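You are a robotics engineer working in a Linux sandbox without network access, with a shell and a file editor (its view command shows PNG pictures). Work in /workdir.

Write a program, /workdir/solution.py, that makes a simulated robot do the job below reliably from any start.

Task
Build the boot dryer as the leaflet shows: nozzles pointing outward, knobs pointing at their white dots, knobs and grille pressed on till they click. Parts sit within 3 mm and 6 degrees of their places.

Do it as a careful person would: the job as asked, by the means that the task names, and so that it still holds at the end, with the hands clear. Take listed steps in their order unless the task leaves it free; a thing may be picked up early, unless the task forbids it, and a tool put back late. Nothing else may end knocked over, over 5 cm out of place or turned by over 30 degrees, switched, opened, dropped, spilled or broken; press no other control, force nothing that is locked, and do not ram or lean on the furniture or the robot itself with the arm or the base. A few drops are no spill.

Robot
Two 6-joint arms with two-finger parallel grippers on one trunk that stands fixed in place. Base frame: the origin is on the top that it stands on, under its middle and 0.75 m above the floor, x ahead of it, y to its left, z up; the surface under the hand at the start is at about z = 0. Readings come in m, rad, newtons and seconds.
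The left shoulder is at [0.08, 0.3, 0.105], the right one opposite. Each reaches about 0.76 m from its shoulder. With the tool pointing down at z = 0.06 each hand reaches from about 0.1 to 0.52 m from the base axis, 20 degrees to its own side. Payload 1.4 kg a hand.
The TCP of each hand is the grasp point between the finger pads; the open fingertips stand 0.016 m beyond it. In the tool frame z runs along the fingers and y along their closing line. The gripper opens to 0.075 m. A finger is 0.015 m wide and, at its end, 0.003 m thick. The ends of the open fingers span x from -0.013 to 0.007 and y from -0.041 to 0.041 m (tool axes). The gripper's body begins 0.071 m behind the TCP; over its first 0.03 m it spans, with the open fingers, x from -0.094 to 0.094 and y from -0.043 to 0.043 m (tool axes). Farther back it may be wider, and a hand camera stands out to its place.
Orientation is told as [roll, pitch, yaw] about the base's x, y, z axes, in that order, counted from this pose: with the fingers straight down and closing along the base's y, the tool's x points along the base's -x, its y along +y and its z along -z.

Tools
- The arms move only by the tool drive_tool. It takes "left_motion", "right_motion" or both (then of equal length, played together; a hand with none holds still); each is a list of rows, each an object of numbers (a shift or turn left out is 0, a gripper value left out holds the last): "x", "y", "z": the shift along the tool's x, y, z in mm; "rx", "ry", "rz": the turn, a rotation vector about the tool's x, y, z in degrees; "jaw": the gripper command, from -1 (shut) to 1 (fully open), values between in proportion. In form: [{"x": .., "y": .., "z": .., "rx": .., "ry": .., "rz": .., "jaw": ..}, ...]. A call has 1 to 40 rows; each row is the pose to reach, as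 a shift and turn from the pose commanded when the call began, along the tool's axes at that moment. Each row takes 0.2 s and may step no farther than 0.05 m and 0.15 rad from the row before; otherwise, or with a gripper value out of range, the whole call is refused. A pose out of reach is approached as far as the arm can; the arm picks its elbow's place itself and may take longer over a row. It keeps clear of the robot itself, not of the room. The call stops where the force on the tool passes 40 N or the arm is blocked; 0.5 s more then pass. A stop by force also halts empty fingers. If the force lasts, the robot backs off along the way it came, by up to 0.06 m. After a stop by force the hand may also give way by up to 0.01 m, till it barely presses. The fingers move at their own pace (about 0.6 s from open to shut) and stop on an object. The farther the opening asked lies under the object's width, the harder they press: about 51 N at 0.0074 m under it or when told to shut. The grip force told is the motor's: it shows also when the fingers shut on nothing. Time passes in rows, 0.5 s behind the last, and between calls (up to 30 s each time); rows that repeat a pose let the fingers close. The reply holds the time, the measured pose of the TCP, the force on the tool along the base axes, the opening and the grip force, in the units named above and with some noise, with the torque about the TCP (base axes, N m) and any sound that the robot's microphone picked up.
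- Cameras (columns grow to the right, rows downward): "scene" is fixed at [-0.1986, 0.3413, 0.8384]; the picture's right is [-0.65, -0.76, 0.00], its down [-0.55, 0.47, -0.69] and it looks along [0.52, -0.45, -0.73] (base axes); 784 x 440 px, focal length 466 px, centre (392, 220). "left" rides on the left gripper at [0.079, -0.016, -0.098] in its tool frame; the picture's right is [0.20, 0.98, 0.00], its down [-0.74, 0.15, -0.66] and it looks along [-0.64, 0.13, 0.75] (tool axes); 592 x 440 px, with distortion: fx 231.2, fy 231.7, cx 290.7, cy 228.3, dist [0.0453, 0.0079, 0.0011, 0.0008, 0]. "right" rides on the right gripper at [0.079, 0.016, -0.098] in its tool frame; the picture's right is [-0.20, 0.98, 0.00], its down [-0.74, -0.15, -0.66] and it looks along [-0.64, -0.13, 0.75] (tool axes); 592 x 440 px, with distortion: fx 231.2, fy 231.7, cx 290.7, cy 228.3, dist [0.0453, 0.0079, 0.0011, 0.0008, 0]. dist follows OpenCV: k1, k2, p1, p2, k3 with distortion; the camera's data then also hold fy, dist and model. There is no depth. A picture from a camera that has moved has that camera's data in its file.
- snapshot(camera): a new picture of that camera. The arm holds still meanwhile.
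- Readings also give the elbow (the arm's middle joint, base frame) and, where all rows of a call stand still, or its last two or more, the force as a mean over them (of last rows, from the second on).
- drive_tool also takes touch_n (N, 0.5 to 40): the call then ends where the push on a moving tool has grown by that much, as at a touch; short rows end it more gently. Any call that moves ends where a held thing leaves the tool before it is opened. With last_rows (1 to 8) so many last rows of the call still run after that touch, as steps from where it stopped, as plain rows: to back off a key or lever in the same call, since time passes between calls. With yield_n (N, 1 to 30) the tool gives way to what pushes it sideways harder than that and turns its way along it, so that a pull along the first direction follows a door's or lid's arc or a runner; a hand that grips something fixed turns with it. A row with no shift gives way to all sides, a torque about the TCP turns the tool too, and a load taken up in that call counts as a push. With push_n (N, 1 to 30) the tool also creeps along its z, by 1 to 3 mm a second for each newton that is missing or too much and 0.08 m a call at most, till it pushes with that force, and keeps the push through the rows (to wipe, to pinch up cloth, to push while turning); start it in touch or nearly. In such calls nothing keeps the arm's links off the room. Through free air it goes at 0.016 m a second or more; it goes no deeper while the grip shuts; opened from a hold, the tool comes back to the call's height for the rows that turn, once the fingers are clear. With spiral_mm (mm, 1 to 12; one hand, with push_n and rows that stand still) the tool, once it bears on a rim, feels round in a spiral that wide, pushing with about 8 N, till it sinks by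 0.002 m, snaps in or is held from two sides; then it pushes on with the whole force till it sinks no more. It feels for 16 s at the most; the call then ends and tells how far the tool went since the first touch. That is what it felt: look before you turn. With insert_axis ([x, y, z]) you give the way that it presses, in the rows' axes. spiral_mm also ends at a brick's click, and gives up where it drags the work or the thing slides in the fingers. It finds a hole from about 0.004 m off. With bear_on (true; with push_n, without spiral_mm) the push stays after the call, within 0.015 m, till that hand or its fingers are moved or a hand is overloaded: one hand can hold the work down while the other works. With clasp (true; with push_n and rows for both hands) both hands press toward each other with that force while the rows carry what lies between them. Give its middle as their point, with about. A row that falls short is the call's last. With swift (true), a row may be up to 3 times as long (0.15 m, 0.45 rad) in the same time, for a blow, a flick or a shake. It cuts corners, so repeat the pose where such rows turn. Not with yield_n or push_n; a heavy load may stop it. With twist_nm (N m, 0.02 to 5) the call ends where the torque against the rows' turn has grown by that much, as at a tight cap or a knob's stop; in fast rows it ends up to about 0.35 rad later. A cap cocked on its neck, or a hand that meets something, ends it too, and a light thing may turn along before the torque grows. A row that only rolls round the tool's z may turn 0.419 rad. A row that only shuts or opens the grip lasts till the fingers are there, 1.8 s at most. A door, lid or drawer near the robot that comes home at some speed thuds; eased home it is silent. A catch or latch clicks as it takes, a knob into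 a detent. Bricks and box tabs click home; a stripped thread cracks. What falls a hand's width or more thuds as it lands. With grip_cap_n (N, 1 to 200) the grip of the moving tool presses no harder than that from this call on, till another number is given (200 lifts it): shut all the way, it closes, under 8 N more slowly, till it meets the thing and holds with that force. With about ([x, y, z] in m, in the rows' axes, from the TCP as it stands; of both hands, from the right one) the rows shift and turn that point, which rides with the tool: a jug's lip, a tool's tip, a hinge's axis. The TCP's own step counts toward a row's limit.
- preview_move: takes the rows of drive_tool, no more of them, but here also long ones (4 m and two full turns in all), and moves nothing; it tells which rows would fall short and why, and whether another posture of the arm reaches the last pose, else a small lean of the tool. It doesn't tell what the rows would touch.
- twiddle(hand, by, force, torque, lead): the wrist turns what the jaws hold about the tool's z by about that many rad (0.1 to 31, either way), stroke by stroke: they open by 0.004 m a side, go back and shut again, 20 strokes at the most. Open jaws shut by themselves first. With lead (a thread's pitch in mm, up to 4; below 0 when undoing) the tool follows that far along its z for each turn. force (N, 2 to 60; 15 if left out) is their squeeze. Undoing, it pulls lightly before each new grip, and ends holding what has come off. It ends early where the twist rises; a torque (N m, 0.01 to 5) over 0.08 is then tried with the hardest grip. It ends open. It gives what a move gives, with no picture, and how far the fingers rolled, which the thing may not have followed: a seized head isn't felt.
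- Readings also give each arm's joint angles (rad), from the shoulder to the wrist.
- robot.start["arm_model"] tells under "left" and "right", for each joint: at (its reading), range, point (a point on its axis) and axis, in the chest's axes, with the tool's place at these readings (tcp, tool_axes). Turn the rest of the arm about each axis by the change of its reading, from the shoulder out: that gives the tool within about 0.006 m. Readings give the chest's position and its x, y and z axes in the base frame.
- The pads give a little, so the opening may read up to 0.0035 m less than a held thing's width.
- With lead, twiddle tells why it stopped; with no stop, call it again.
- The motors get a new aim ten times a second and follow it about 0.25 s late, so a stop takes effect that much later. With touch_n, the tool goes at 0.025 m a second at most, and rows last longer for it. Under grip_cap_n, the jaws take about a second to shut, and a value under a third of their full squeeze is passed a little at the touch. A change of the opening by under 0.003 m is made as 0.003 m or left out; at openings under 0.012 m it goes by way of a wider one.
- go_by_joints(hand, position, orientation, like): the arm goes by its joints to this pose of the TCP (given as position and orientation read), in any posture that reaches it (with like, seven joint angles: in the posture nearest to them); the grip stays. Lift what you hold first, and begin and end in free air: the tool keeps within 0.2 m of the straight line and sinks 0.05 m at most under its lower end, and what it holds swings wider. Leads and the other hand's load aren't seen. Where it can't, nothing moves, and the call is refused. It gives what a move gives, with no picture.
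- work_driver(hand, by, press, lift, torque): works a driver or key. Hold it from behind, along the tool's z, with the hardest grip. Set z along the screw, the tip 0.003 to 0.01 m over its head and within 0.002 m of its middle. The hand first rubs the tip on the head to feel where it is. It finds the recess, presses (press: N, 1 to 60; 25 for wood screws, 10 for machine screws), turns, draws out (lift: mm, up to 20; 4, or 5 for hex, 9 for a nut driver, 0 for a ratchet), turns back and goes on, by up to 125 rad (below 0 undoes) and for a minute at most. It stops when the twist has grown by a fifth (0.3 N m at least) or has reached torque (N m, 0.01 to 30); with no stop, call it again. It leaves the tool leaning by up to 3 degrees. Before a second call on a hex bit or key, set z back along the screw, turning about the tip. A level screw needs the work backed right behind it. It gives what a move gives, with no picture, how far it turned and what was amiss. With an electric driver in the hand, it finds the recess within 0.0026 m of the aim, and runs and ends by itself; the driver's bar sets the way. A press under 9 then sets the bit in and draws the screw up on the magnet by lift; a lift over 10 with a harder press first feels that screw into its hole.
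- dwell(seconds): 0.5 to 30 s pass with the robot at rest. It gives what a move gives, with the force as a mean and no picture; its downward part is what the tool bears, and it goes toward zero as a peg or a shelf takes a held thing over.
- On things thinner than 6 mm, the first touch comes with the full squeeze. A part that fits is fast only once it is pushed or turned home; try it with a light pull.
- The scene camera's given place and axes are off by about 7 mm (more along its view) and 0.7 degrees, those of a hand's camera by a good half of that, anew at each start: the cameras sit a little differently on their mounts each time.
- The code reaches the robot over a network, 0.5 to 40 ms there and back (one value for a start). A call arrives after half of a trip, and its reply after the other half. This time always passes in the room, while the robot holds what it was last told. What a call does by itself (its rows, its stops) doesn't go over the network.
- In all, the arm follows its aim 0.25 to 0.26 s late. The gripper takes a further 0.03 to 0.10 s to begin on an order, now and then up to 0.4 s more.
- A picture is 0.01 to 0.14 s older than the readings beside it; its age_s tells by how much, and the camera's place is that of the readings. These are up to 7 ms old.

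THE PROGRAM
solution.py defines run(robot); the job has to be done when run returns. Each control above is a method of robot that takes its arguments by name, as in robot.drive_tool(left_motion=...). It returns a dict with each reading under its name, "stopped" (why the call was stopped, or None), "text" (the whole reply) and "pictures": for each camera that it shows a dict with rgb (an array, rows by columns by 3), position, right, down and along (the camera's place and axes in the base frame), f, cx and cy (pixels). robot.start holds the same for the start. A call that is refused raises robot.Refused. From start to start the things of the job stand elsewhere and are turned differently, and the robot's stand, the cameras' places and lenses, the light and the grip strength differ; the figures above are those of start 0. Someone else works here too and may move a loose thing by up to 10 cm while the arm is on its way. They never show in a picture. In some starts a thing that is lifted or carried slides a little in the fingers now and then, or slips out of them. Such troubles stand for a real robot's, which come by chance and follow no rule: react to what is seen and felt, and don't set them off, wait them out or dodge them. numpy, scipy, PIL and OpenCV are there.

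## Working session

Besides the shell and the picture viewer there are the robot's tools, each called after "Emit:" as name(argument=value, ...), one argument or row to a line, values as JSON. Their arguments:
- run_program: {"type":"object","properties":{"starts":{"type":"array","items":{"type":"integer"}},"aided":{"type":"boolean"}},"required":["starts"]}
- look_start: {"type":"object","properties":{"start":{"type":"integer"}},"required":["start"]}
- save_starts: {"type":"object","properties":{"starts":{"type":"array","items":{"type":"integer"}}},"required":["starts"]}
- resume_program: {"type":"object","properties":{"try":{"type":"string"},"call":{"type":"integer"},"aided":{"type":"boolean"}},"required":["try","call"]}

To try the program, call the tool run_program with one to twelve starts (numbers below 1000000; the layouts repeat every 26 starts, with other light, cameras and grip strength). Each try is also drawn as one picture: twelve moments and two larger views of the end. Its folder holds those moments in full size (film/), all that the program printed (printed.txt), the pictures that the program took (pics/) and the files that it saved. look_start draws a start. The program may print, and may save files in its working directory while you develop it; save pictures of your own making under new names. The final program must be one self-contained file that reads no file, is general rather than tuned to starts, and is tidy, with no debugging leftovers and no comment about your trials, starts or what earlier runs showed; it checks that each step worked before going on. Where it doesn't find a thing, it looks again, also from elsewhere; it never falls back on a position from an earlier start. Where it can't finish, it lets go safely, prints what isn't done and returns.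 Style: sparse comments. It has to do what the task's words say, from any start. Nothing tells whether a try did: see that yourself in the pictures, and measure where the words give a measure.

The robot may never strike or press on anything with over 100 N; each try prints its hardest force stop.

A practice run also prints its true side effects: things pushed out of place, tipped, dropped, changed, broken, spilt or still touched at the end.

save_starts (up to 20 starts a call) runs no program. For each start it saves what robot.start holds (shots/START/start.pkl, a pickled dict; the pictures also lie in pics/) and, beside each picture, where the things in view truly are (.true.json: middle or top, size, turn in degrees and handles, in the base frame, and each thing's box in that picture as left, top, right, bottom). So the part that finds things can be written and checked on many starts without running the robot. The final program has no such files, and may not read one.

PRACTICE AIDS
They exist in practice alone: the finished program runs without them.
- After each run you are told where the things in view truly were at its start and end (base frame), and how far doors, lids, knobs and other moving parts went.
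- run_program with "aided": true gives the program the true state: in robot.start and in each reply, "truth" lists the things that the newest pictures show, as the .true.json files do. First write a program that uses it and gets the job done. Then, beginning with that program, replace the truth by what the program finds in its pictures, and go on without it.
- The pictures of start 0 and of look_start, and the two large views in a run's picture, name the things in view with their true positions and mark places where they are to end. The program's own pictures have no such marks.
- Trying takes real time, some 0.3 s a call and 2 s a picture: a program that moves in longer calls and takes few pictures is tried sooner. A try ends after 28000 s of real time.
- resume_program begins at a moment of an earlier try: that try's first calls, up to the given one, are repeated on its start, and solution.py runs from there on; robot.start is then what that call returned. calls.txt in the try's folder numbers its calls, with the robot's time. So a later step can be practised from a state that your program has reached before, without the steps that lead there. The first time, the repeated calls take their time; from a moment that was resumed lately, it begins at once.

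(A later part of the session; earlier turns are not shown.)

```bash
cd /workdir; cat src/80_survey.py
```

```text
# ---------------------------------------------------------------- looking round

SEATED = spread_of([0.0012, 0.0012, 0.002], 0.005, 0.08)
DECK_CORNERS = np.array([(108, 123, DECK), (-108, 123, DECK), (-108, -123, DECK), (108, -123, DECK)]) * MM


class Surveyor(Planner):
    """Moves the arms through free space and keeps the picture of the room up to date."""

    def __init__(self, robot):
        calibration = Calibration()
        super().__init__(calibration, {hand: Arm(robot, hand, calibration) for hand in SHOULDER})
        self.robot = robot
        self.views, self.latest, self.lost_at = [], {}, None

    def go(self, arm, goal, gap=None, part=None, held=None):
        """Takes the hand through free air to a posture."""
        if np.isnan(goal).any():
            raise Failed('a pose is out of reach')
        for _ in range(2):
            if arm.adrift:
                arm.anchor()
            for via in self.space(arm.hand, max(arm.gap, gap or 0), part, held).route(arm.q, goal):
                stopped = arm.follow([via], gap=gap)
                if part:
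                    self.feel(arm, part)
                if stopped or np.abs(arm.q - via).max() > 0.04:
                    arm.adrift = True
                    break
            else:
                return
        raise Failed('the arm was held up')

    def feel(self, arm, part):
        """Makes sure that a part is still between the fingers."""
        if arm.gap < 0.002:
            self.lose(part, arm.tool[:3, 3])
            raise Failed(f'the {part.kind.name} slipped out of the fingers')

    def lose(self, part, near):
        self.parts.remove(part)
        self.lost_at = near * [1, 1, 0]
        if part.place:
            part.place.part, part.place.sound, part.place.done = None, False, False

    def park(self, arm):
        if np.abs(arm.q - PARKED).max() > 0.05:
            self.go(arm, PARKED)

    def make_way(self, arm):
        for other in self.arms.values():
            if other is not arm:
                self.park(other)

    def look(self, camera):
        view = View(camera, self.robot.snapshot(camera=camera)['pictures'][camera])
        if camera in self.arms:
            arm, T = self.arms[camera], inv(self.calibration.mount(camera))
            view.q, view.way = solve_joints(SHOULDER[camera], view.read @ inv(MOUNT[camera])), arm.way.copy()
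            view.paint(view.free, PALM, T, 0)
            for side, finger in FINGERS.items():
                view.paint(view.free, finger, T @ shift(side * arm.gap / 2 * Y), 0)
            view.free = cv2.erode(view.free, np.ones((7, 7) if camera in self.latest else (25, 25), np.uint8))
        view.pose = self.calibration.camera(view)[0]
        for other in self.arms.values():
            if other.hand != camera:
                view.blot(*self.bulk(other.hand, other.q))
        self.latest[camera] = view
        return view

    def in_the_way(self, view, *without):
        return [(part.kind.shape, inv(view.pose) @ part.pose) for part in self.parts if part not in without]

    def sight(self, view, blockers=()):
        """Fits the dryer to a picture and learns from it; tells whether it was there."""
        calibration = self.calibration
        T, J, jitter = calibration.expect(view, calibration.dryer, True)
        spread = J @ calibration.cov @ J.T + jitter
        doubt = np.sqrt(spread.diagonal()[:3].max())
        guesses = [(T, spread)]
        if doubt > (0.03 if view.camera == 'scene' else 0.012):
            dark = inv(view.pose) @ dryer_by_colour(view, calibration.dryer, doubt)
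            guesses = [(dark, spread_of([0.01, 0.01, 0.015], 0.04, 0.06))] + guesses * int(doubt < 0.04)
        best = max((search_fit(DRYER, view, *guess, self.rng, blockers) for guess in guesses), key=lambda f: f.score)
        if best.share < 0.38 or best.count < 100:
            return False
        before = calibration.dryer
        calibration.add(view, best.pose, best.information)
        view.pose = calibration.camera(view)[0]
        for part in self.parts:
            if part.place:
                part.pose = calibration.dryer @ inv(before) @ part.pose
        return True

    def measure(self, view, part, spread, any_yaw=False, least=0.3):
        """A part's pose as a picture shows it, or None."""
        shape, back = part.kind.shape, inv(view.pose)
        blockers = self.in_the_way(view, part) + [(DRYER, back @ self.calibration.dryer)]
        found = search_fit(shape, view, back @ part.pose, spread, self.rng, blockers)
        for T in part.kind.spun(found.pose)[1:] if any_yaw else ():
            other = fit(shape, T, 4 * spread, [(view, np.eye(4), blockers)], (6, 4, 3, 2, 2))
            found = other if other.score > found.score + 0.05 * found.count else found
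        seen = Part(part.kind, part.kind.like(part.pose, view.pose @ found.pose))
        return seen.pose if found.share > least and found.count > 12 and self.colour_share(view, seen) < 0.4 else None

    @staticmethod
    def colour_share(view, part, colour='wood'):
        return np.mean(view.lookup(view.labels, apply(part.pose, part.kind.inside), LABEL['unseen']) == LABEL[colour])

    def hidden(self, view, part):
        return shown_share(view, part.kind.shape, inv(view.pose) @ part.pose, self.in_the_way(view, part)) < 0.5

    def review(self, view, target):
        """Brings the loose parts round a target up to date, and notes any that have gone."""
        for part in [part for part in self.parts if not part.place and part is not target]:
            if norm((part.pose - view.pose)[:3, 3]) < 0.45 and not self.hidden(view, part):
                if self.colour_share(view, part) > 0.9:
                    self.lose(part, part.pose[:3, 3])
                elif norm((part.pose - target.pose)[:3, 3]) < 0.13:
                    pose = self.measure(view, part, on_table(part.pose, 0.003, 0.03))
                    part.pose = part.pose if pose is None else pose

    def watch(self):
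        """Checks by the scene camera whether bare table now shows where a loose part or the dryer stood."""
        views = self.latest['scene'], self.look('scene')
        for part in [part for part in self.parts if not part.place]:
            if self.colour_share(views[0], part) < 0.6 and self.colour_share(views[1], part) > 0.9:
                self.lose(part, part.pose[:3, 3])
        rim = apply(self.calibration.dryer, between(DECK_CORNERS, np.roll(DECK_CORNERS, 1, 0), 12).reshape(-1, 3))
        before, now = (np.sum(view.lookup(view.labels, rim, LABEL['unseen']) == LABEL['wood']) for view in views)
        if now > before + 5:
            self.calibration.loosen(0.05)
            if not self.sight(views[1]):
                for arm in self.arms.values():
                    self.park(arm)
                self.sight(self.look('scene'))

    def views_of(self, part):
        """Takes pictures of a seated part from the sides that tell the most about its pose."""
        shape, options, n = part.kind.shape, [], 1500
        middle, view = apply(part.pose, shape.middle[None])[0], copy.copy(self.latest['left'])
        for hand, arm in self.arms.items():
            yaws, tilts = self.rng.uniform(-2, 2, n), self.rng.uniform(0, 80 * DEG, n)
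            aside = self.rng.uniform([-0.12, -0.06, 0.04], [0.0, 0.06, 0.14], (n, 3))
            places = (pointing(middle, yaws, tilts) @ shift(-aside))[:, :3, 3]
            for q in self.lookouts(arm, places, yaws, tilts)[:40]:
                view.pose, view.free = self.calibration.tool(hand, q) @ MOUNT[hand], self.latest[hand].free
                T = inv(view.pose) @ part.pose
                points, normals, _, _ = visible_edges(view, shape, T, self.in_the_way(view, part))
                rows = (np.c_[normals, np.cross(points, normals)] * view.focal[0] / points[:, 2:]) @ adjoint(T)
                doubt = np.linalg.inv(rows.T @ rows + np.linalg.inv(4 * SEATED)).diagonal()
                parked = np.abs(arm.q - PARKED).max() < 0.05
                options.append(((doubt[5] * (part.kind.turns < 36) + 400 * doubt[2]) * (1 + parked), arm, q, view.pose))
        while options:
            _, arm, q, pose = min(options, key=lambda option: option[0])
            options = [option for option in options if norm((option[3] - pose)[:3, 3]) > 0.06]
            with suppress(Failed):
                self.make_way(arm)
                self.go(arm, q, OPEN)
                yield self.look(arm.hand)

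    def lookouts(self, arm, places, yaws, tilts):
        """The postures with good room among those that point the fingers like this."""
        q = arm.joints(pointing(places, yaws, tilts))
        q = q[joint_room(arm.hand, q) > 0.06]
        return q[self.space(arm.hand, OPEN).clearance(q) > 0.024]

    def calibrate(self, arm, count=8):
        """Looks at the dryer from the postures that teach the most about the arm."""
        calibration, n = self.calibration, 2500
        self.make_way(arm)
        seen = 0
        for attempt in range(2 * count):
            centre = calibration.dryer[:3, 3]
            places = centre + self.rng.uniform([-0.2, -0.25, 0.135], [0.06, 0.25, 0.26], (n, 3))
            toward = centre + 0.08 * X - places
            yaws = np.arctan2(toward[:, 1], toward[:, 0]) + self.rng.uniform(-0.6, 0.6, n)
            q = self.lookouts(arm, places, yaws, self.rng.uniform(0, 40 * DEG, n))
            x, y, depth = (inv(calibration.tool(arm.hand, q) @ MOUNT[arm.hand]) @ [*centre[:2], 0.05, 1]).T[:3]
            good = (np.abs(x / depth) < 0.5) & (np.abs(y / depth + 0.275) < 0.275)
            if not good.any():
                break
            gain = (depth - 2 * np.abs(x) + self.rng.normal(0, 0.03 * attempt, len(x)))[good]
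            if seen:
                gain = [calibration.doubt(arm.hand, posture) for posture in q[good][:120]]
            self.go(arm, q[good][np.argmax(gain)], OPEN)
            view = self.look(arm.hand)
            if self.sight(view):
                self.views.append(view)
                self.guard_leaflet()
                seen += 1
                if seen == count:
                    return
        if seen < count - 3:
            raise Failed('the dryer is not in sight')

    def guard_leaflet(self):
        """Until the leaflet is found, keeps clear of wherever it might stand."""
        if self.leaflet is None:
            behind = standing(self.calibration.dryer[0, 3] + 0.15, 0) @ turn(1, 20 * DEG)
            T, half, corner = slab([0, -0.6, 0], [0.3, 0.6, 0.31])
            self.room['leaflet'] = [(behind @ T, half, corner)]

    def fence(self, views):
        """Walls rise behind and to the right of the table; other things stand beyond its left edge."""
        self.bounds = (_, right, _), (back, left, _) = table_bounds(views)
        self.room['walls'] = [slab([-1, -2, 0], [2, right, 1]), slab([back, -2, 0], [2, 2, 1]),
                              slab([0.1, left + 0.03, 0], [2, 2, 0.27])]

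    def prepare(self):
        self.fence([View('scene', self.robot.start['pictures']['scene'])])
        self.room['unknown'] = [slab([-1, -1, 0], [1, 1, 0.1])]
        self.guard_leaflet()
        for arm in self.arms.values():
            arm.follow([arm.q - [0, 0.25, 0, 0, 0, 0]])
        for arm in self.arms.values():
            self.park(arm)
        for hand in ('right', 'left'):
            self.calibrate(self.arms[hand])
        self.park(self.arms['left'])
        scene = self.look('scene')
        if self.sight(scene):
            self.views.append(scene)
        for view in self.views:
            view.pose = self.calibration.camera(view)[0]
        found = find_leaflet(self.views, self.calibration.dryer)
        if found.share > 0.15:
            self.leaflet = found.pose
            self.room['leaflet'] = LEAFLET.blocks_at(found.pose)

    def coverage(self, view, pose, cells):
        """How well a camera at this pose would show each cell."""
        view = copy.copy(view)
        view.pose, eye = pose, pose[:3, 3]
        away = norm(cells - eye)
        shown = view.lookup(view.free, cells, 0) * np.clip(1.7 - away / 0.35, 0.3 * (eye[2] > 0.5), 1) * eye[2] / away
        for shape, T in [(DRYER, self.calibration.dryer)] + [(LEAFLET, self.leaflet)] * (self.leaflet is not None):
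            back = inv(T)
            shown[shown > 0] *= ~shape.hides(apply(back, eye[None])[0], apply(back, cells[shown > 0]))
        return shown

    def look_round(self, count, near=None, doubtful=()):
        """Adds the pictures that show most of what the others don't: near a point, or of doubtful cells."""
        cells = FLOOR[::4, ::4].reshape(-1, 3)
        cells = cells[((cells > self.bounds[0]) & (cells < self.bounds[1]))[:, :2].all(1) & (distance(STAND, cells) > 0.02)]
        need = np.clip(0.7 + 8 * cells[:, 0], 0.1, 1) if near is None else 0.01 + np.exp(-(norm(cells - near) / 0.15) ** 2)
        for view in self.views:
            need *= 1 - 0.7 * self.coverage(view, view.pose, cells + 0.008 * Z)
        if len(doubtful):
            cells, need = np.r_[cells, doubtful[::12]], np.r_[need, np.full(len(doubtful[::12]), need.max() / 2)]
        cells = cells + 0.008 * Z
        options, n = [], 1200
        for hand, arm in self.arms.items():
            swing = self.rng.uniform(-2.3, 2.3, n)
            places = SHOULDER[hand][:3, 3] + self.rng.uniform(0.15, 0.5, (n, 1)) * turn(2, swing)[:, :3, 0]
            places[:, 2] = self.rng.uniform(0.14, 0.26, n)
            for q in self.lookouts(arm, places, swing + self.rng.uniform(-1.5, 1.5, n), self.rng.uniform(-0.3, 0.4, n))[:120]:
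                pose = self.calibration.tool(hand, q) @ self.calibration.mount(hand)
                options.append((hand, q, self.coverage(self.latest[hand], pose, cells)))
        chosen = []
        for _ in range(min(count, len(options))):
            chosen.append(options.pop(np.argmax([shown @ need for _, _, shown in options])))
            need *= 1 - 0.7 * chosen[-1][2]
        for hand, q, _ in sorted(chosen, key=lambda option: (option[0], option[1][0])):
            try:
                self.make_way(self.arms[hand])
                self.go(self.arms[hand], q, OPEN)
            except Failed:
                continue
            self.views.append(self.look(hand))

    def missing(self):
        kinds = [place.kind for step in self.steps for place in step]
        for part in self.parts:
            kinds.remove(part.kind)
        return kinds

    def detect(self, fallen=False):
        """Adds the missing parts that the pictures show; gives the cells that they leave in doubt."""
        fixed = [(DRYER, self.calibration.dryer, ['black'])]
        blocks = DRYER.blocks_at(self.calibration.dryer) + self.room['walls']
        blocks += [(T, half + 0.016, corner) for T, half, corner in STAND]
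        if self.leaflet is not None:
            fixed.append((LEAFLET, self.leaflet, ['white', 'black']))
            T, half, corner = slab([0, -0.2, 0], [0.4, 0.2, 1])
            blocks.append((self.leaflet @ T, half, corner))
        known = fixed + [(part.kind.shape, part.pose, [part.kind.colour]) for part in self.parts]
        evidence, others = Evidence(self.views, self.bounds, known), [thing[:2] for thing in known]
        missing, offers = self.missing(), []
        for kind in dict.fromkeys(missing):
            for rest in kind.rests if fallen else kind.rests[:1]:
                for score, pose in evidence.peaks(kind, [rest], missing.count(kind) + 2, blocks):
                    if score > 0.05:
                        pose, share = confirm(kind.shape, [pose], self.views, others)
                        offers.append((score + 2 * share, Part(kind, pose)))
        for merit, part in sorted(offers, key=lambda offer: -offer[0]):
            taken = [block for other in self.parts for block in other.blocks]
            if merit > 0.9 and part.kind in self.missing() and distance(taken, apply(part.pose, part.kind.inside)).min() > 0:
                if part.kind.turns < 36 and lean(part.pose) < 0.3:
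                    part.pose = confirm(part.kind.shape, part.kind.spun(part.pose), self.views, others)[0]
                self.parts.append(part)
        floor = evidence.points[:, :, 0] * [1, 1, 0]
        blocks += [block for part in self.parts for block in part.blocks]
        return floor[(evidence.votes[LABEL['wood'], :, :, 0] < 0.1) & (distance(blocks, floor) > 0.015)]

    def search(self):
        """Looks until all parts are found, keeping the hands above any that aren't."""
        near, self.lost_at = self.lost_at, None
        self.room['unknown'] = [slab([-1, -1, 0], [1, 1, 0.1])]
        try:
            self.look_round(*((10,) if near is None else (2, near)))
            for attempt in range(5):
                doubtful = self.detect(near is not None or attempt > 2)
                if not self.missing() or attempt == 4:
                    break
                self.look_round(3, near if attempt < 1 else None, doubtful)
        finally:
            self.views = []
            del self.room['unknown']
```

```bash
cd /workdir; cat src/90_builder.py; cat dev/debug.py
```

```text
# ---------------------------------------------------------------- building

# Rounds of offsets (mm) at which to try a part over its place: along the camera's view, and across it.
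HOPS = [[(0, 0)], [(0, 0), (2, 0), (-2, 0)], [(0, 1.8), (0, -1.8), (1.7, 1.5), (-1.7, -1.5)],
        [(3.5, 0), (-3.5, 0), (1.7, -1.5), (-1.7, 1.5)]]


def upright(pose, point):
    """A pose set straight about one of its points."""
    x, y, z = apply(pose, point[None])[0]
    return standing(x, y, heading(pose), z) @ shift(-point)


class Builder(Surveyor):
    def measure_held(self, view, move):
        """Finds how the part lies in the fingers, where it may have slid or swung round the pinch."""
        mount, kind, pad = self.calibration.mount(move.hand), move.part.kind, shift(move.hold.pad)

        def near(held, play):
            A = adjoint(inv(held) @ pad)
            spread = A @ np.diag(np.square(play)) @ A.T * MM ** 2 + spread_of(0, 0, 0.03)
            return search_fit(kind.shape, view, inv(mount) @ held, spread, self.rng)

        wide = [6, 0.6, 6, 10, 120, 10]
        still, moved = near(move.gripped, [1.2, 0.6, 1.2, 8, 20, 8]), near(move.gripped, wide)
        if max(still.share, moved.share) < 0.4:
            swung = pad @ turn(1, np.array([-4, -3, -2, -1, 1, 2, 3, 4]) * 0.3) @ inv(pad) @ move.gripped
            others = [near(held, wide) for held in [*swung, *kind.spun(move.gripped)[1:]]]
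            moved = max([moved] + [found for found in others if found.share > 0.5], key=lambda found: found.score)
        best = moved if moved.score > still.score + 0.08 * still.count else still
        if best.share > 0.3:
            move.held = kind.like(move.held, mount @ best.pose)
            move.gripped = move.held if best is moved else move.gripped

    def approach(self, arm, move):
        """Brings the open fingers round the part; tells whether the plan still holds for what is seen."""
        part, hold, planned = move.part, move.hold, move.part.pose
        level = self.leaves_level(move, planned @ move.grip)
        lookout = overlook(planned @ move.grip, level)
        self.go(arm, arm.joints(lookout), hold.parting if part.place else hold.opening)
        for close in (False, True):
            view = self.look(arm.hand)
            if part.place:
                self.sight(view, self.in_the_way(view))
                pose = self.measure(view, part, spread_of([0.0012, 0.0012, 0.002], 0.005, 0.008))
                part.pose = upright(part.pose if pose is None else pose, hold.point)
            else:
                spread = on_table(part.pose, 0.002, 0.02) if close else on_table(part.pose, 0.005, 0.04)
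                pose = self.measure(view, part, spread, any_yaw=not close)
                if pose is None and not self.hidden(view, part):
                    self.lose(part, part.pose[:3, 3])
                    arm.line_to(lookout)
                    return False
                part.pose = part.pose if pose is None else pose
            tool = part.pose @ move.grip
            if not close:
                self.review(view, part)
                if self.lost_at is not None or norm(to_twist(inv(planned) @ part.pose)[3:]) > 12 * DEG:
                    return False
                if self.room_at(move, tool, part.place, [level]) < -0.001:
                    return False
                arm.check([backed_off(tool, 0.03, level), backed_off(tool, 0.01, level), tool])
                arm.line_to(backed_off(tool, 0.037, level))
        arm.line_to(backed_off(tool, 0.019, level))
        arm.settle(backed_off(tool, 0.017, level), hold.pad, 0.0015, 2)
        arm.line_to(backed_off(tool, 0.002, level), 0.008)
        arm.settle(tool, hold.pad, 0.001, 3)
        if norm(arm.miss(tool, hold.pad)) > 0.004:
            arm.adrift = True
            arm.line_to(backed_off(arm.tool, 0.055, level))
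            raise Failed(f'the fingers did not get round the {part.kind.name}')
        return True

    def grasp(self, arm, move):
        part, hold = move.part, move.hold
        move.held = inv(arm.tool) @ part.pose
        move.held[1, 3] -= apply(move.held, hold.point[None])[0, 1]
        move.gripped = move.held
        arm.jaws(0)
        if not -0.005 < arm.gap - hold.width < 0.003 or arm.gap < 0.002:
            self.let_go(arm, move)
            self.lose(part, part.pose[:3, 3])
            raise Failed(f'the grip on the {part.kind.name} missed')

    def look_held(self, arm, move):
        self.feel(arm, move.part)
        view = self.look(arm.hand)
        self.measure_held(view, move)
        move.part.pose = arm.tool @ move.held
        return view

    def let_go(self, arm, move):
        move.part.pose, move.held = arm.tool @ move.held, None
        level = self.leaves_level(move, arm.tool)
        arm.jaws(move.hold.parting)
        arm.line_to(backed_off(arm.tool, 0.055, level))

    def put_down(self, arm, move):
        part = move.part
        self.go(arm, arm.joints(raised(move.target, 0.04) @ inv(move.held)), None, part, move.held)
        self.look_held(arm, move)
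        tool, middle = move.target @ inv(move.held), apply(move.held, part.kind.shape.middle[None])[0]
        arm.line_to(raised(tool, 0.004))
        arm.settle(raised(tool, 0.002), middle, 0.002, 2)
        self.feel(arm, part)
        arm.press(middle, 4)
        self.let_go(arm, move)
        part.pose = move.target
        view = self.look(arm.hand)
        pose = self.measure(view, part, on_table(move.target, 0.004, 0.06))
        if pose is not None:
            part.pose = pose
        elif not self.hidden(view, part):
            self.lose(part, move.target[:3, 3])

    def put_away(self, arm, move, origin):
        """Sets down a part that could not be brought where it was meant to go: back, or on a free spot."""
        spots = np.r_[[origin], self.free_spots(move.part, 1500)]
        for _ in range(3):
            room = self.rate_on_table(arm.hand, move.hold, spots @ inv(move.held), True, move.part)
            best = np.argmax(room.clip(None, 0.012) - 0.005 * norm(spots[:, :3, 3] - origin[:3, 3]))
            move.target = spots[best] if room[best] > 0 else origin
            spots = np.r_[[origin], spots[norm(spots[:, :3, 3] - move.target[:3, 3]) > 0.05]]
            with suppress(Failed):
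                self.put_down(arm, move)
            if move.held is None or move.part not in self.parts:
                return
        arm.line_to(raised(arm.tool, -(arm.tool @ move.held)[2, 3]), touch_n=12)
        self.let_go(arm, move)
        self.lose(move.part, move.part.pose[:3, 3])

    def goal(self, view, move):
        """The part's seat, as this picture shows the dryer and the stack that it goes on."""
        below = move.place.below
        self.sight(view, self.in_the_way(view))
        goal = self.calibration.dryer @ move.target
        if below and below.kind in (TUBE, EXTENSION):
            pose = self.measure(view, below.part, spread_of([0.0012, 0.0012, 0.001], 0.006, 0.001))
            if pose is not None:
                goal[:3, 3] = apply(pose, (move.place.seat - below.seat) * MM * Z[None])[0]
        return goal

    def line_up(self, arm, move):
        """Holds the part straight over its place; gives the tool's pose at which it would be seated."""
        place, goal = move.place, self.calibration.dryer @ move.target
        for _ in range(3):
            arm.line_to(raised(goal, place.depth + 0.01) @ inv(move.held))
            goal = self.goal(self.look_held(arm, move), move)
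            off = to_twist(inv(move.part.pose) @ goal)
            if norm(off[:2]) < 0.004 and norm(off[3:]) < 3 * DEG:
                break
            if self.room_at(move, goal @ inv(move.held), place) < -0.003:
                raise Failed(f'the {place.kind.name} has shifted too far in the fingers')
        return goal @ inv(move.held)

    def enter(self, arm, move, seated):
        """Lowers the part a little way on to its place; where it sticks, lifts it again and says so."""
        depth, foot = move.place.depth, move.held[:3, 3]

        def stuck():
            return -arm.miss(seated, foot)[2] > depth - 0.003

        arm.line_to(raised(seated, depth + 0.005), 0.006)
        arm.settle(raised(seated, depth + 0.004), foot, 0.0008, 2)
        arm.settle(raised(seated, depth + 0.0025), foot, 0.0005, 4)
        arm.line_to(raised(seated, max(depth - 0.007, 0)), 0.003)
        if stuck():
            arm.press(foot, 8)
        self.feel(arm, move.part)
        if stuck():
            arm.line_to(raised(arm.tool, 0.004), 0.006)
            return False
        return True

    def push_home(self, arm, move, seated):
        """Presses the part on to its seat; tells whether it clicked or, if it makes no click, got there."""
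        foot, kind = move.held[:3, 3], move.part.kind
        arm.line_to(seated, 0.005)
        for force in (15, 25, 34) if kind.clicks else (5, 15):
            arm.press(foot, force)
            self.feel(arm, move.part)
            if arm.clicked if kind.clicks else arm.miss(seated, foot)[2] > -0.002:
                return True
        return False

    def put_on(self, arm, move):
        place, part = move.place, move.part
        self.retarget(move)
        seated = self.calibration.dryer @ move.target @ inv(move.held)
        self.go(arm, arm.joints(raised(seated, place.depth + 0.016)), None, part, move.held)
        arm.check([raised(seated, 0.02), seated])
        arm.clicked = False
        for hops in HOPS:
            seated = self.line_up(arm, move)
            along = unit((seated @ move.held - seated @ MOUNT[arm.hand])[:3, 3] * [1, 1, 0])
            for ahead, aside in hops:
                tried = shift((ahead * along + aside * np.cross(Z, along)) * MM) @ seated
                if self.enter(arm, move, tried):
                    if self.push_home(arm, move, tried):
                        part.place, place.part = place, part
                        return
                    break
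            arm.line_to(raised(arm.tool, seated[2, 3] + place.depth + 0.014 - arm.tool[2, 3]), 0.006)
            if arm.adrift:
                arm.anchor()
        raise Failed(f'the {part.kind.name} does not go on')

    def turn_on_seat(self, arm, move):
        """Turns a seated part about its own axis to the yaw wanted, and presses it home again."""
        goal = standing(*move.part.pose[:2, 3], heading(self.calibration.dryer @ move.target), move.place.seat * MM)
        for _ in range(3):
            off = wrap(heading(goal) - heading(arm.tool @ move.held))
            if abs(off) < DEG:
                break
            for angle in np.linspace(-off, 0, 2 + int(abs(off) / 0.3))[1:]:
                arm.line_to(goal @ turn(2, angle) @ inv(move.held), 0.008)
            self.look_held(arm, move)
        arm.clicked = True
        self.push_home(arm, move, goal @ inv(move.held))

    def inspect(self, place, view=None):
        """Measures how a part sits on its place, from a better side where this picture won't do."""
        part, views = place.part, self.views_of(place.part)
        for view in itertools.islice(itertools.chain([view] if view else [], views), 3):
            self.sight(view, self.in_the_way(view))
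            pose = self.measure(view, part, SEATED, any_yaw=part.kind.swivels, least=0.45)
            if pose is not None:
                part.pose = pose
                break
        else:
            if view and self.colour_share(view, part, part.kind.colour) < 0.2 and not self.hidden(view, part):
                self.lose(part, part.pose[:3, 3])
                raise Failed(f'the {part.kind.name} has come off')
        off = to_twist(inv(self.calibration.dryer @ place.pose()) @ part.pose)
        yaw = wrap(heading(part.pose) - heading(self.calibration.dryer) - place.yaw, 2 * np.pi / part.kind.turns)
        place.sound = off[2] < 0.003 and (part.kind.turns > 1 or abs(yaw) < 3 * DEG)
        place.done = place.sound or place.tries > (6 if part.kind.swivels else 2)

    def carry(self, move):
        arm, part, origin = self.arms[move.hand], move.part, move.part.pose
        blamed = origin @ move.grip
        try:
            self.make_way(arm)
            if not self.approach(arm, move):
                return
            self.grasp(arm, move)
            if part.place:
                self.turn_on_seat(arm, move)
            else:
                origin = part.pose
                arm.line_to(raised(arm.tool, 0.04))
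                self.look_held(arm, move)
                if not move.place:
                    return self.put_down(arm, move)
                blamed = self.calibration.dryer @ move.target @ move.grip
                self.put_on(arm, move)
        except Failed:
            self.banned[arm.hand].append(blamed)
            if move.held is not None and part.place:
                self.let_go(arm, move)
            elif move.held is not None and part in self.parts:
                self.put_away(arm, move, origin)
            raise
        self.let_go(arm, move)
        part.pose = self.calibration.dryer @ move.target
        move.place.tries += 1
        self.inspect(move.place, None if part.kind.swivels else self.look(arm.hand))

    def advance(self, places):
        """Does one thing toward filling these places."""
        self.watch()
        if self.lost_at is not None:
            self.search()
        move = self.choose(places)
        if not move and self.missing():
            self.search()
            move = self.choose(places)
        if not move:
            raise Stuck(f'no {places[0].kind.name} is to be had')
        self.carry(move)

    def build(self):
        self.prepare()
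        self.search()
        problem, checked = 'it takes too many tries', False
        for _ in range(90):
            places = next(filter(None, ([place for place in step if not place.done] for step in self.steps)), None)
            if checked and not places:
                return
            try:
                if places:
                    self.advance(places)
                else:
                    checked = True
                    for place in self.steps[-2] + self.steps[-1]:
                        self.inspect(place)
            except Failed as failure:
                problem = failure
        raise Stuck(problem)


def run(robot):
    builder = Builder(robot)
    try:
        builder.build()
    except (Failed, Stuck) as failure:
        print('Stopped because', failure)
    for arm in builder.arms.values():
        with suppress(Failed):
            builder.park(arm)
    for place in itertools.chain(*builder.steps):
        if not place.sound:
            print('Not properly seated:' if place.part else 'Not fitted:', place.kind.name)
import sys; sys.path.insert(0,'/workdir/dev')
import core, pickle, time, traceback, re, os
from core import *
np.set_printoptions(precision=1,suppress=True,linewidth=170)
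LOG=[]; MOVES=[]; T0=time.time(); OUT=[]; S=[]; EVENTS=[]
def mm(T): return (to_twist(T)/np.repeat([MM,DEG],3)).round(1)
def now(): return max(a.reply['t'] for a in S[0].arms.values()) if S else 0
def say(*a):
    OUT.append(' '.join(str(x) for x in a))
    with open('debug.txt','a') as f: f.write(OUT[-1]+'\n')
def event(x): EVENTS.append(f'{now():.0f}:{x}'); say('!!',EVENTS[-1])
def hook(cls,name,after=None,before=None):
    raw=cls.__dict__[name] if isinstance(cls,type) else None
    f=getattr(cls,name)
    def g(*a,**k):
        if before: before(*a,**k)
        r=f(*a,**k)
        if after: after(r,*a,**k)
        return r
    setattr(cls,name,staticmethod(g) if isinstance(raw,staticmethod) else g)
LAST={'fits':[]}
hook(core,'fit',lambda r,shape,*a,**k: LAST['fits'].append(r))
hook(Surveyor,'__init__',lambda r,s,*a: S.append(s))
def _look(v,s,camera):
    v.n=len(LOG); v.notes=[]; os.makedirs('v',exist_ok=True); cv2.imwrite(f'v/{v.n}.png',np.dstack([v.rgb,v.free*255]),[cv2.IMWRITE_PNG_COMPRESSION,1])
    LOG.append(dict(camera=camera,focal=v.focal,centre=v.centre,dist=v.dist,read=v.read,pose=v.pose,q=v.q,way=v.way,gap=s.arms[camera].gap if camera in s.arms else 0,mount=s.calibration.mount(camera) if camera in s.arms else None,notes=v.notes,t=now(),used=False))
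hook(Surveyor,'look',_look)
def best(): return max(LAST['fits'],key=lambda f:f.score)
def _sight0(s,v,*a,**k): LAST['fits']=[]; LAST['T']=inv(v.pose)@s.calibration.dryer
def _sight(r,s,v,*a,**k):
    if not LAST['fits']: return
    f=best(); say('    sight',v.n,v.camera,r,mm(inv(LAST['T'])@f.pose),round(f.share,2),f.count); v.notes.append(('dryer',f.pose,'sight',f.share))
hook(Surveyor,'sight',_sight,_sight0)
def _m0(s,v,part,*a,**k): LAST['fits']=[]; LAST['P']=part.pose
def _m(r,s,v,part,*a,**k):
    f=best(); who=sys._getframe(2).f_code.co_name
    say('    measure',v.n,who,part.kind.name,'NONE' if r is None else mm(inv(LAST['P'])@r),round(f.share,2),f.count); v.notes.append((part.kind.name,f.pose if r is None else inv(v.pose)@r,who,f.share))
    if r is None and who!='review': event(f'unseen {part.kind.name} in {who} #{v.n}')
hook(Surveyor,'measure',_m,_m0)
def _h0(s,v,m,*a,**k): LAST['fits']=[]; LAST['H']=m.held
def _h(r,s,v,m,*a,**k):
    f=best(); r=f.share>0.3; d=mm(inv(LAST['H'])@m.held); say('    held',v.n,r,d,round(f.share,2),f.count); v.notes.append((m.part.kind.name,inv(LOG[v.n]['mount'])@m.held,'held',f.share))
    if not r or norm(d[:3])>3 or norm(d[3:5])>4: event(f'held {m.part.kind.name} #{v.n} {r} {d}')
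hook(Builder,'measure_held',_h,_h0)
def _drive(r,arm,poses,gap=None,**o):
    p=arm.reply; MOVES.append(dict(hand=arm.hand,t=p['t'],q=arm.q.copy(),aim=poses[-1],way=arm.way.copy(),F=p[arm.hand+'_wrist_force'],M=p[arm.hand+'_ft_torque'],n=len(poses),gap=arm.gap,o=o,adrift=arm.adrift,stopped=p['stopped'],who=sys._getframe(3).f_code.co_name,tool=arm.tool))
    if p['stopped']: event('STOP '+p['stopped'][:100])
    extra=[l for l in p['text'].split('\n') if not re.match(r'(t|left|right|chest|stops so)[^:]*:',l)]
    if extra and extra!=LAST.get('extra'): say('      text',extra)
    LAST['extra']=extra
hook(Arm,'drive',_drive)
hook(Arm,'settle',lambda r,arm,tool,point,*a,**k: say('      settle',r,arm.miss(tool,point)*1000,mm(inv(tool)@arm.tool)[3:]))
def _p0(arm,point,force): LAST['pt']=apply(arm.tool,point[None])[0]
hook(Arm,'press',lambda r,arm,point,force: say('      press',force,(apply(arm.tool,point[None])[0]-LAST['pt'])*1000,'z',round(apply(arm.tool,point[None])[0,2]*1000,1),'F',MOVES[-2]['F'],arm.clicked),_p0)
def _carry0(s,m):
    say(f"{now():.0f}s CARRY {m.part.kind.name} {m.hand} {'reseat' if m.part.place else 'place' if m.place else 'relay'} from {(m.part.pose[:2,3]*1000).round()} to {(m.target[:2,3]*1000).round()} yaw {heading(m.target)/DEG:.0f} tilt {np.sign(-m.grip[2,0])*(180-lean(m.grip)/DEG):.0f} w {m.hold.width*1000:.0f} score {m.score*1000:.0f} keep {s.keep_off*1000:.0f} wall {time.time()-T0:.0f}")
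hook(Builder,'carry',None,_carry0)
hook(Builder,'approach',lambda r,s,arm,m: None if r else event('replan '+m.part.kind.name))
hook(Builder,'grasp',lambda r,s,arm,m: say('    grasp gap',round((arm.gap-m.hold.width)*1000,1),'force',arm.reply[arm.hand+'_finger_force']))
def _enter(r,s,arm,m,seated):
    say('    enter',r,'miss',arm.miss(seated,m.held[:3,3])*1000)
    if not r: event('jam '+m.part.kind.name[:4])
hook(Builder,'enter',_enter)
def _home(r,s,arm,m,seated):
    say('    home',r,'miss',arm.miss(seated,m.held[:3,3])*1000)
    if not r: event('nothome '+m.part.kind.name[:4])
hook(Builder,'push_home',_home)
def off(s,place):
    d=mm(inv(s.calibration.dryer@place.pose())@place.part.pose); d[5]=wrap((heading(place.part.pose)-heading(s.calibration.dryer)-place.yaw)/DEG,360/place.kind.turns) if place.kind.turns<36 else 0
    return d
def _insp(r,s,place,*a):
    say('    inspect',place.kind.name,off(s,place),'sound',place.sound)
    if not place.sound: event(f'off {place.kind.name[:4]} z{off(s,place)[2]:.0f} a{off(s,place)[5]:.0f}')
hook(Builder,'inspect',_insp)
hook(Calibration,'loosen',lambda *a: event('loosen'))
hook(Surveyor,'lose',lambda r,s,part,near: event('lose '+part.kind.name+' in '+sys._getframe(2).f_code.co_name))
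hook(Surveyor,'detect',lambda r,s,*a,**k: say(f'{now():.0f}s detect: missing',[k.name for k in s.missing()],'doubtful',len(r),[(p.kind.name,(p.pose[:2,3]*1000).round().tolist(),round(lean(p.pose)/DEG)) for p in s.parts if not p.place]))
_init=Failed.__init__
def _failed(self,*a): _init(self,*a); event('F '+str(a[0])[-28:]+'@'+sys._getframe(2).f_code.co_name)
Failed.__init__=_failed
def save(s):
    vs=[dict(e,final=s.calibration.camera(SimpleNamespace(**e))[0]) for e in LOG]
    pickle.dump(dict(views=vs,x=s.calibration.x,cov=s.calibration.cov,leaflet=s.leaflet,bounds=getattr(s,'bounds',None),room=s.room,moves=MOVES,parts=[(p.kind.name,p.pose,p.place is not None) for p in s.parts]),open('log.pkl','wb'))
def main(robot):
    try: core.run(robot)
    except Exception: say(traceback.format_exc()); print(traceback.format_exc()[-500:])
    s=S[0]; print(len(LOG),'pics',round(time.time()-T0),'s;',len(EVENTS),'events:','|'.join(EVENTS)[:330])
    print('yaws',[round(float(off(s,p)[5]),1) for st in s.steps for p in st if p.part and p.kind.turns==1])
    save(S[0])
```

```bash
cd /workdir; cat dev/load.py dev/sv.py; ls dev; ls runs/020_start63; head -c 6000 runs/020_start63/debug.txt
```

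```text
import sys; sys.path.insert(0,'/workdir/dev')
from core import *
import pickle,glob,json
np.set_printoptions(precision=1,suppress=True,linewidth=170)
def mm(T): return (to_twist(T)/np.repeat([MM,DEG],3)).round(1)
KINDS={k.name:k for k in (CEDAR,FILTER,GRILLE,HEAT_KNOB,TIMER_KNOB,CUP,TUBE,EXTENSION,BOOT,SHOE)}
def mk(e,final=True):
    if 'rgb' not in e:
        im=cv2.imread(e['file'],-1); e=dict(e,rgb=im[...,:3].copy(),free=np.packbits(im[...,3]>0))
    R=e['read']; v=View(e['camera'],dict(rgb=e['rgb'],f=e['focal'][0],fy=e['focal'][1],cx=e['centre'][0]+.5,cy=e['centre'][1]+.5,dist=e['dist'],position=R[:3,3],right=R[:3,0],down=R[:3,1],along=R[:3,2]))
    v.pose=e['final' if final else 'pose']; v.free=np.unpackbits(e['free']).reshape(v.free.shape); v.q=e['q']; v.way=e['way']; v.gap=e['gap']; v.mount=e['mount']; v.used=e['used']; v.notes=e.get('notes',[])
    return v
class Lazy:
    def __init__(s,run,meta,final): s.run,s.meta,s.final=run,meta,final
    def __len__(s): return len(s.meta)
    def __getitem__(s,i):
        v=mk(dict(s.meta[i],file=f'/workdir/runs/{s.run}/v/{i}.png'),s.final); v.n=i; return v
def load(run,final=True):
    d=pickle.load(open(f'/workdir/runs/{run}/log.pkl','rb')); d['meta']=d['views']; d['views']=Lazy(run,d['meta'],final)
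    d['dryer']=standing(*d['x'][:3]); return d
def crop(v,shape,T,size=330,label='',draw=True,gamma=0.7,pad=1.25):
    uv=v.pixels(apply(T,shape.corners)); c=(uv.min(0)+uv.max(0))/2; w=max((uv.max(0)-uv.min(0)).max()*pad,40); s=size/w
    if v.camera!='scene': s=-s
    M=np.array([[s,0,size/2-s*c[0]],[0,s,size/2-s*c[1]]])
    im=cv2.warpAffine((255*(v.rgb[...,::-1]/255.)**gamma).astype('u1'),M,(size,size),flags=cv2.INTER_CUBIC)
    if draw:
        e=Edges(v,shape,T,2)
        for p,o,wt in zip(e.uv,e.offset,e.weight):
            q=M@np.r_[p,1]; cv2.circle(im,(int(q[0]*4),int(q[1]*4)),5,(0,255,0) if abs(o)<0.8 and wt>0.3 else (0,0,255),-1,cv2.LINE_AA,2)
    cv2.putText(im,label,(3,14),0,0.45,(0,255,255),1); return im
def sheet(ims,cols,out='/workdir/v/a.png'):
    ims=list(ims)
    while len(ims)%cols: ims.append(ims[0]*0)
    cv2.imwrite(out,np.vstack([np.hstack(ims[i:i+cols]) for i in range(0,len(ims),cols)]))
PAL=np.array([(120,170,200),(0,0,0),(255,255,255),(255,0,0),(0,200,0),(0,140,255),(40,60,130),(0,0,255),(255,0,255),(128,128,128)],'u1')
def up(v,im): return im[::-1,::-1].copy() if v.camera!='scene' else cv2.resize(im,(592,440))
NAMES={'boot nozzle':BOOT,'shoe nozzle':SHOE,'long air tube':TUBE,'short extension tube':EXTENSION,'drip cup':CUP,'cedar scent block':CEDAR,'dryer air filter':FILTER,'dryer intake grille':GRILLE}
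def truth(start):
    out=[]; D=None
    for f in glob.glob(f'/workdir/shots/{start%26}/pics/*true.json'):
        for t in json.load(open(f))['things']:
            x,y=t['centre'][:2]
            if t['name']=='boot dryer base': D=standing(x,y,(t['yaw']+90)*DEG)
            elif t['name'] in NAMES:
                k=NAMES[t['name']]; T=standing(x,y,t['yaw']*DEG)@shift([{SHOE:-0.0105,BOOT:-0.014}.get(k,0),0,0])
                if not any(norm(T[:2,3]-o[1][:2,3])<0.01 for o in out): out.append((k,T))
    return D,out
def runs(pat): return sorted(r.split('/')[-2] for r in glob.glob(f'/workdir/runs/{pat}/log.pkl'))
def startof(r): return int(r.split('start')[1])
def calib(d):
    c=Calibration(); c.x=d['x']; c.cov=d['cov']; return c
def offline(r,cls=None):
    d=load(r); st=pickle.load(open(f'/workdir/shots/{startof(r)%26}/start.pkl','rb'))
    s=(cls or Surveyor)(SimpleNamespace(start=st)); s.calibration.x=d['x']; s.calibration.cov=d['cov']; s.leaflet=d['leaflet']; s.bounds=d['bounds']; s.room=d['room']; s.room.pop('unknown',0)
    s.views=[v for v in d['views'] if v.used]
    for a in s.arms.values(): a.q=PARKED.copy()
    return s,d
from load import *
# sv.py run n n n ... : whole views with their notes drawn
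def whole(v,draw=True):
    im=(255*(v.rgb[...,::-1]/255.)**0.75).astype('u1').copy()
    for name,T,who,sh in v.notes if draw else ():
        shape=DRYER if name=='dryer' else KINDS[name].shape
        if name=='dryer': continue
        e=Edges(v,shape,T,2)
        for p,o,wt in zip(e.uv,e.offset,e.weight): cv2.circle(im,(int(p[0]*4),int(p[1]*4)),3,(0,255,0) if abs(o)<0.8 and wt>0.3 else (0,0,255),-1,cv2.LINE_AA,2)
    im=up(v,im); cv2.putText(im,f'#{v.n}',(3,16),0,0.6,(0,255,255),2); return im
if __name__=='__main__':
    ims=[]
    for a in sys.argv[1:]:
        if '_' in a: d=load(a,False)
        else: ims.append(cv2.resize(whole(d['views'][int(a)]),None,fx=0.85,fy=0.85,interpolation=cv2.INTER_AREA))
    sheet(ims,3)
__pycache__
ba.py
ba2.py
ba3.py
ba4.py
core.py
debug.py
exp1.py
exp2.py
exp3.py
kin.py
load.py
mont.py
ov.py
prev_rows.pkl
shapes.py
show.py
show2.py
sub.py
sv.py
t1.py
t10.py
t11.py
t12.py
t13.py
t14.py
t15.py
t16.py
t17.py
t18.py
t19.py
t2.py
t20.py
t21.py
t22.py
t23.py
t24.py
t25.py
t26.py
t27.py
t28.py
t29.py
t3.py
t30.py
t31.py
t32.py
t33.py
t34.py
t35.py
t36.py
t37.py
t38.py
t39.py
t4.py
t40.py
t41.py
t42.py
t5.py
t6.py
t7.py
vis.py
x.py
zoom.py
calls.txt
debug.txt
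film
film.png
log.pkl
pics
printed.txt
solution.py
v
    sight 0 right True [-47.9 -34.1   4.6  -0.   -0.2  -1.1] 0.68 423
    sight 1 right True [  9.  -10.3   5.9  -1.3   0.9  -0.6] 0.58 520
    sight 2 right True [-0.1  0.9  0.9  0.5  0.3 -0.3] 0.63 598
    sight 3 right True [ 1.9 -2.5 -1.6 -0.2 -0.1 -0.3] 0.62 535
    sight 4 right True [ 0.5 -0.4 -0.3 -0.1  0.1  0.1] 0.61 451
    sight 5 right True [-1.3 -0.3 -0.2 -0.1  0.2  0.2] 0.61 403
    sight 6 right True [ 0.   0.1  0.6  0.2  0.  -0.1] 0.68 469
    sight 7 right True [-0.6  0.   0.3  0.   0.1  0.1] 0.64 438
    sight 8 left True [ -8.3   8.2 -12.4   1.9   0.   -2.5] 0.56 534
    sight 9 left True [-0.5 -6.5 11.3 -0.6  0.4 -0.1] 0.64 429
    sight 10 left True [ 6.7 -1.1  6.1 -0.9 -0.2  0.5] 0.55 579
    sight 11 left True [ 6.4  0.5  0.9 -0.6 -0.2  0.3] 0.62 485
    sight 12 left True [-1.5 -0.1 -0.8  0.2  0.   0.1] 0.6 541
    sight 13 left True [ 0.3 -2.8  2.3 -0.3 -0.1  0.1] 0.58 445
    sight 14 left True [ 0.6 -1.   0.6 -0.1 -0.  -0.1] 0.62 460
    sight 15 left True [ 1.4  0.2  1.1 -0.  -0.2 -0. ] 0.61 430
    sight 16 scene True [  9.6 -13.9 -10.2  -0.2  -0.4  -0.3] 0.58 528
106s detect: missing [] doubtful 194 [('shoe nozzle', [208.0, 184.0], 0), ('shoe nozzle', [261.0, -383.0], 0), ('drip cup', [563.0, 258.0], 0), ('drip cup', [361.0, -502.0], 0), ('drip cup', [175.0, -427.0], 0), ('air tube', [366.0, 321.0], 0), ('extension', [451.0, -435.0], 0), ('air tube', [439.0, -357.0], 0), ('extension', [146.0, 341.0], 0), ('timer knob', [198.0, -276.0], 0), ('heat knob', [253.0, -292.0], 0), ('air tube', [528.0, -413.0], 0), ('boot nozzle', [406.0, -251.0], 0), ('cedar block', [-8.0, -360.0], 0), ('air tube', [428.0, 46.0], 0), ('filter', [414.0, 185.0], 0), ('drip cup', [-11.0, 133.0], 0), ('grille', [318.0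, 184.0], 0), ('boot nozzle', [254.0, 279.0], 0)]
106s CARRY filter left place from [414. 185.] to [30.  0.] yaw 90 tilt 6 w 6 score 82 keep 17 wall 104
    measure 28 approach filter [ 0.5 -0.3 -0.6 -0.  -0.   1.4] 0.83 120
    measure 29 approach filter [-0.  -0.7 -0.5 -0.   0.  -0.1] 0.77 118
      settle False [ 2.3 -1.   1.8] [-0.2  0.6  0. ]
      settle False [ 2.  -0.7  1.4] [-0.3  0.3 -0.1]
    grasp gap -1.0 force 56.3
    held 30 True [-1.2 -0.4  0.2 -0.4  0.3  0.6] 0.82 74
    held 31 True [ 0.1  0.1  0.1  0.1 -0.   0.3] 0.88 75
    sight 31 left True [-0.2  0.5 -0.9  0.5 -0.   0. ] 0.61 264
      settle False [-0.3 -0.   1.2] [ 0.   0.1 -0.2]
      settle True [-0.3 -0.  -0.3] [ 0.   0.1 -0.2]
    enter True miss [-0.6 -0.7 -9.2]
      press 5 [ 0.  -0.2  0.1] z 39.1 F [0.8, 0.2, 8.6] False
    home True miss [-0.4 -0.5 -1.1]
    sight 32 left True [ 0.3 -0.7 -0.4  0.  -0.1  0. ] 0.58 317
    measure 32 inspect filter [-0.2 -0.7  0.5  0.   0.   0.1] 0.79 94
    inspect filter [-0.2 -0.7  0.5  0.   0.   0.1] sound True
158s CARRY cedar block right relay from [  -8. -360.] to [   7. -481.] yaw -27 tilt -6 w 14 score 30 keep 12 wall 155
    measure 34 approach cedar block [ 1.   0.3 -0.7  0.1  0.  -2.5] 0.52 70
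!! 172:F ould come too near the robot@approach
172s CARRY cedar block right relay from [  -9. -359.] to [ 105. -496.] yaw -8 tilt -18 w 14 score 30 keep 5 wall 172
    measure 36 approach cedar block [ 1.1  1.1 -0.7  0.1  0.   3.1] 0.57 55
!! 178:replan cedar block
178s CARRY cedar block right relay from [ -10. -357.] to [   1. -501.] yaw 1 tilt -24 w 14 score 28 keep 5 wall 186
    measure 38 approach cedar block [-0.3 -0.2 -0.8  0.1  0.   0.1] 0.55 47
!! 184:F ould come too near the robot@approach
184s CARRY cedar block right relay from [ -10. -358.] to [   2. -475.] yaw 9 tilt -12 w 14 score 31 keep 12 wall 201
    measure 40 approach cedar block [-0.9 -0.4 -0.1  0.1 -0.  -3.2] 0.55 70
!! 191:F ould come too near the robot@approach
191s CARRY cedar block right relay from [  -9. -359.] to [  23. -459.] yaw 24 tilt -12 w 14 score 36 keep 5 wall 212
    measure 42 approach cedar block [ 0.7  0.  -0.4  0.1 -0.  -0.3] 0.52 68
!! 197:F ould come too near the robot@approach
197s CARRY cedar block right relay from [  -9. -358.] to [  80. -512.] yaw 111 tilt -54 w 40 score 28 keep 5 wall 221
    measure 44 approach cedar block [-1.5 -2.4  0.4 -0.   0.   0.7] 0.55 55
    measure 45 approach cedar block [ 1.3  1.7  1.6 -0.   0.   0.5] 0.48 70
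      settle True [-0.4  0.1  1.7] [0.1 0.5 0.1]
      settle False [-2.3 -0.  -4.4] [0.3 1.1 0.1]
!! 225:F ot get round the cedar block@g
225s CARRY cedar block right relay from [  -9. -358.] to [  16. -452.] yaw -42 tilt -6 w 14 score 37 keep 5 wall 245
    measure 47 approach cedar block NONE 0.02 70
!! 246:unseen cedar block in approach #47
!! 246:lose cedar block in approach
!! 247:replan cedar block
      text ['heard: thud']
256s detect: missing ['cedar block'] doubtful 17928 [('shoe nozzle', [208.0, 184.0], 0), ('shoe nozzle', [261.0, -383.0], 0), ('drip cup', [563.0, 258.0], 0), ('drip cup', [361.0, -502.0], 0), ('drip cup', [175.0, -427.0], 0), ('air tube', [366.0, 321.0], 0), ('extension', [451.0, -435.0], 0), ('air tube', [439.0, -357.0], 0), ('extension', [146.0, 341.0], 0), ('timer knob', [198.0, -276.0], 0), ('heat knob', [253.0, -292.0], 0), ('air tube', [528.0, -413.0], 0), ('boot nozzle', [406.0, -251.0], 0), ('air tube', [428.0, 46.0], 0), ('drip cup', [-11.0, 133.0], 0), ('grille', [318.0, 184.0], 0), ('boot nozzle', [254.0, 279.0], 0)]
275s detect: missing ['cedar block'] doubtful 7929 [('shoe nozzle', [208.0, 184.0], 0), ('shoe nozzle', [261.0, -383.0], 0), ('drip cup', [563.0, 258.0], 0), ('drip cup', [361.0, -502.0], 0), ('drip cup', [175.0, -427.0], 0), ('air tube', [366.0, 321.0], 0), ('extension', [451.0, -435.0], 0), ('air tube', [439.0, -357.0], 0), ('extension', [146.0, 341.0], 0), ('timer knob', [198.0, -276.0], 0), ('heat knob', [253.0, -292.0], 0), ('air tube', [528.0, -413.0], 0), ('boot nozzle', [406.0, -251.0], 0), ('air tube', [428.0, 46.0], 0), ('drip cup', [-11.0, 133.0], 0), ('grille', [318.0, 184.0], 0), ('boot nozzle', [254.0, 279.0], 0)]
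290s detect: missing ['cedar block'] doubtful 
```

```bash
cd /workdir/dev; python3 sv.py 020_start63 34 38 42 44 45 47; grep -n "preview" ../runs/020_start63/calls.txt | head -10 | cut -c1-400
```

```text
69:69 121.4 s preview_move
85:85 142.4 s preview_move
104:104 172.9 s preview_move
111:111 184.9 s preview_move
115:115 191.4 s preview_move
119:119 198.0 s preview_move
126:126 215.6 s preview_move
```

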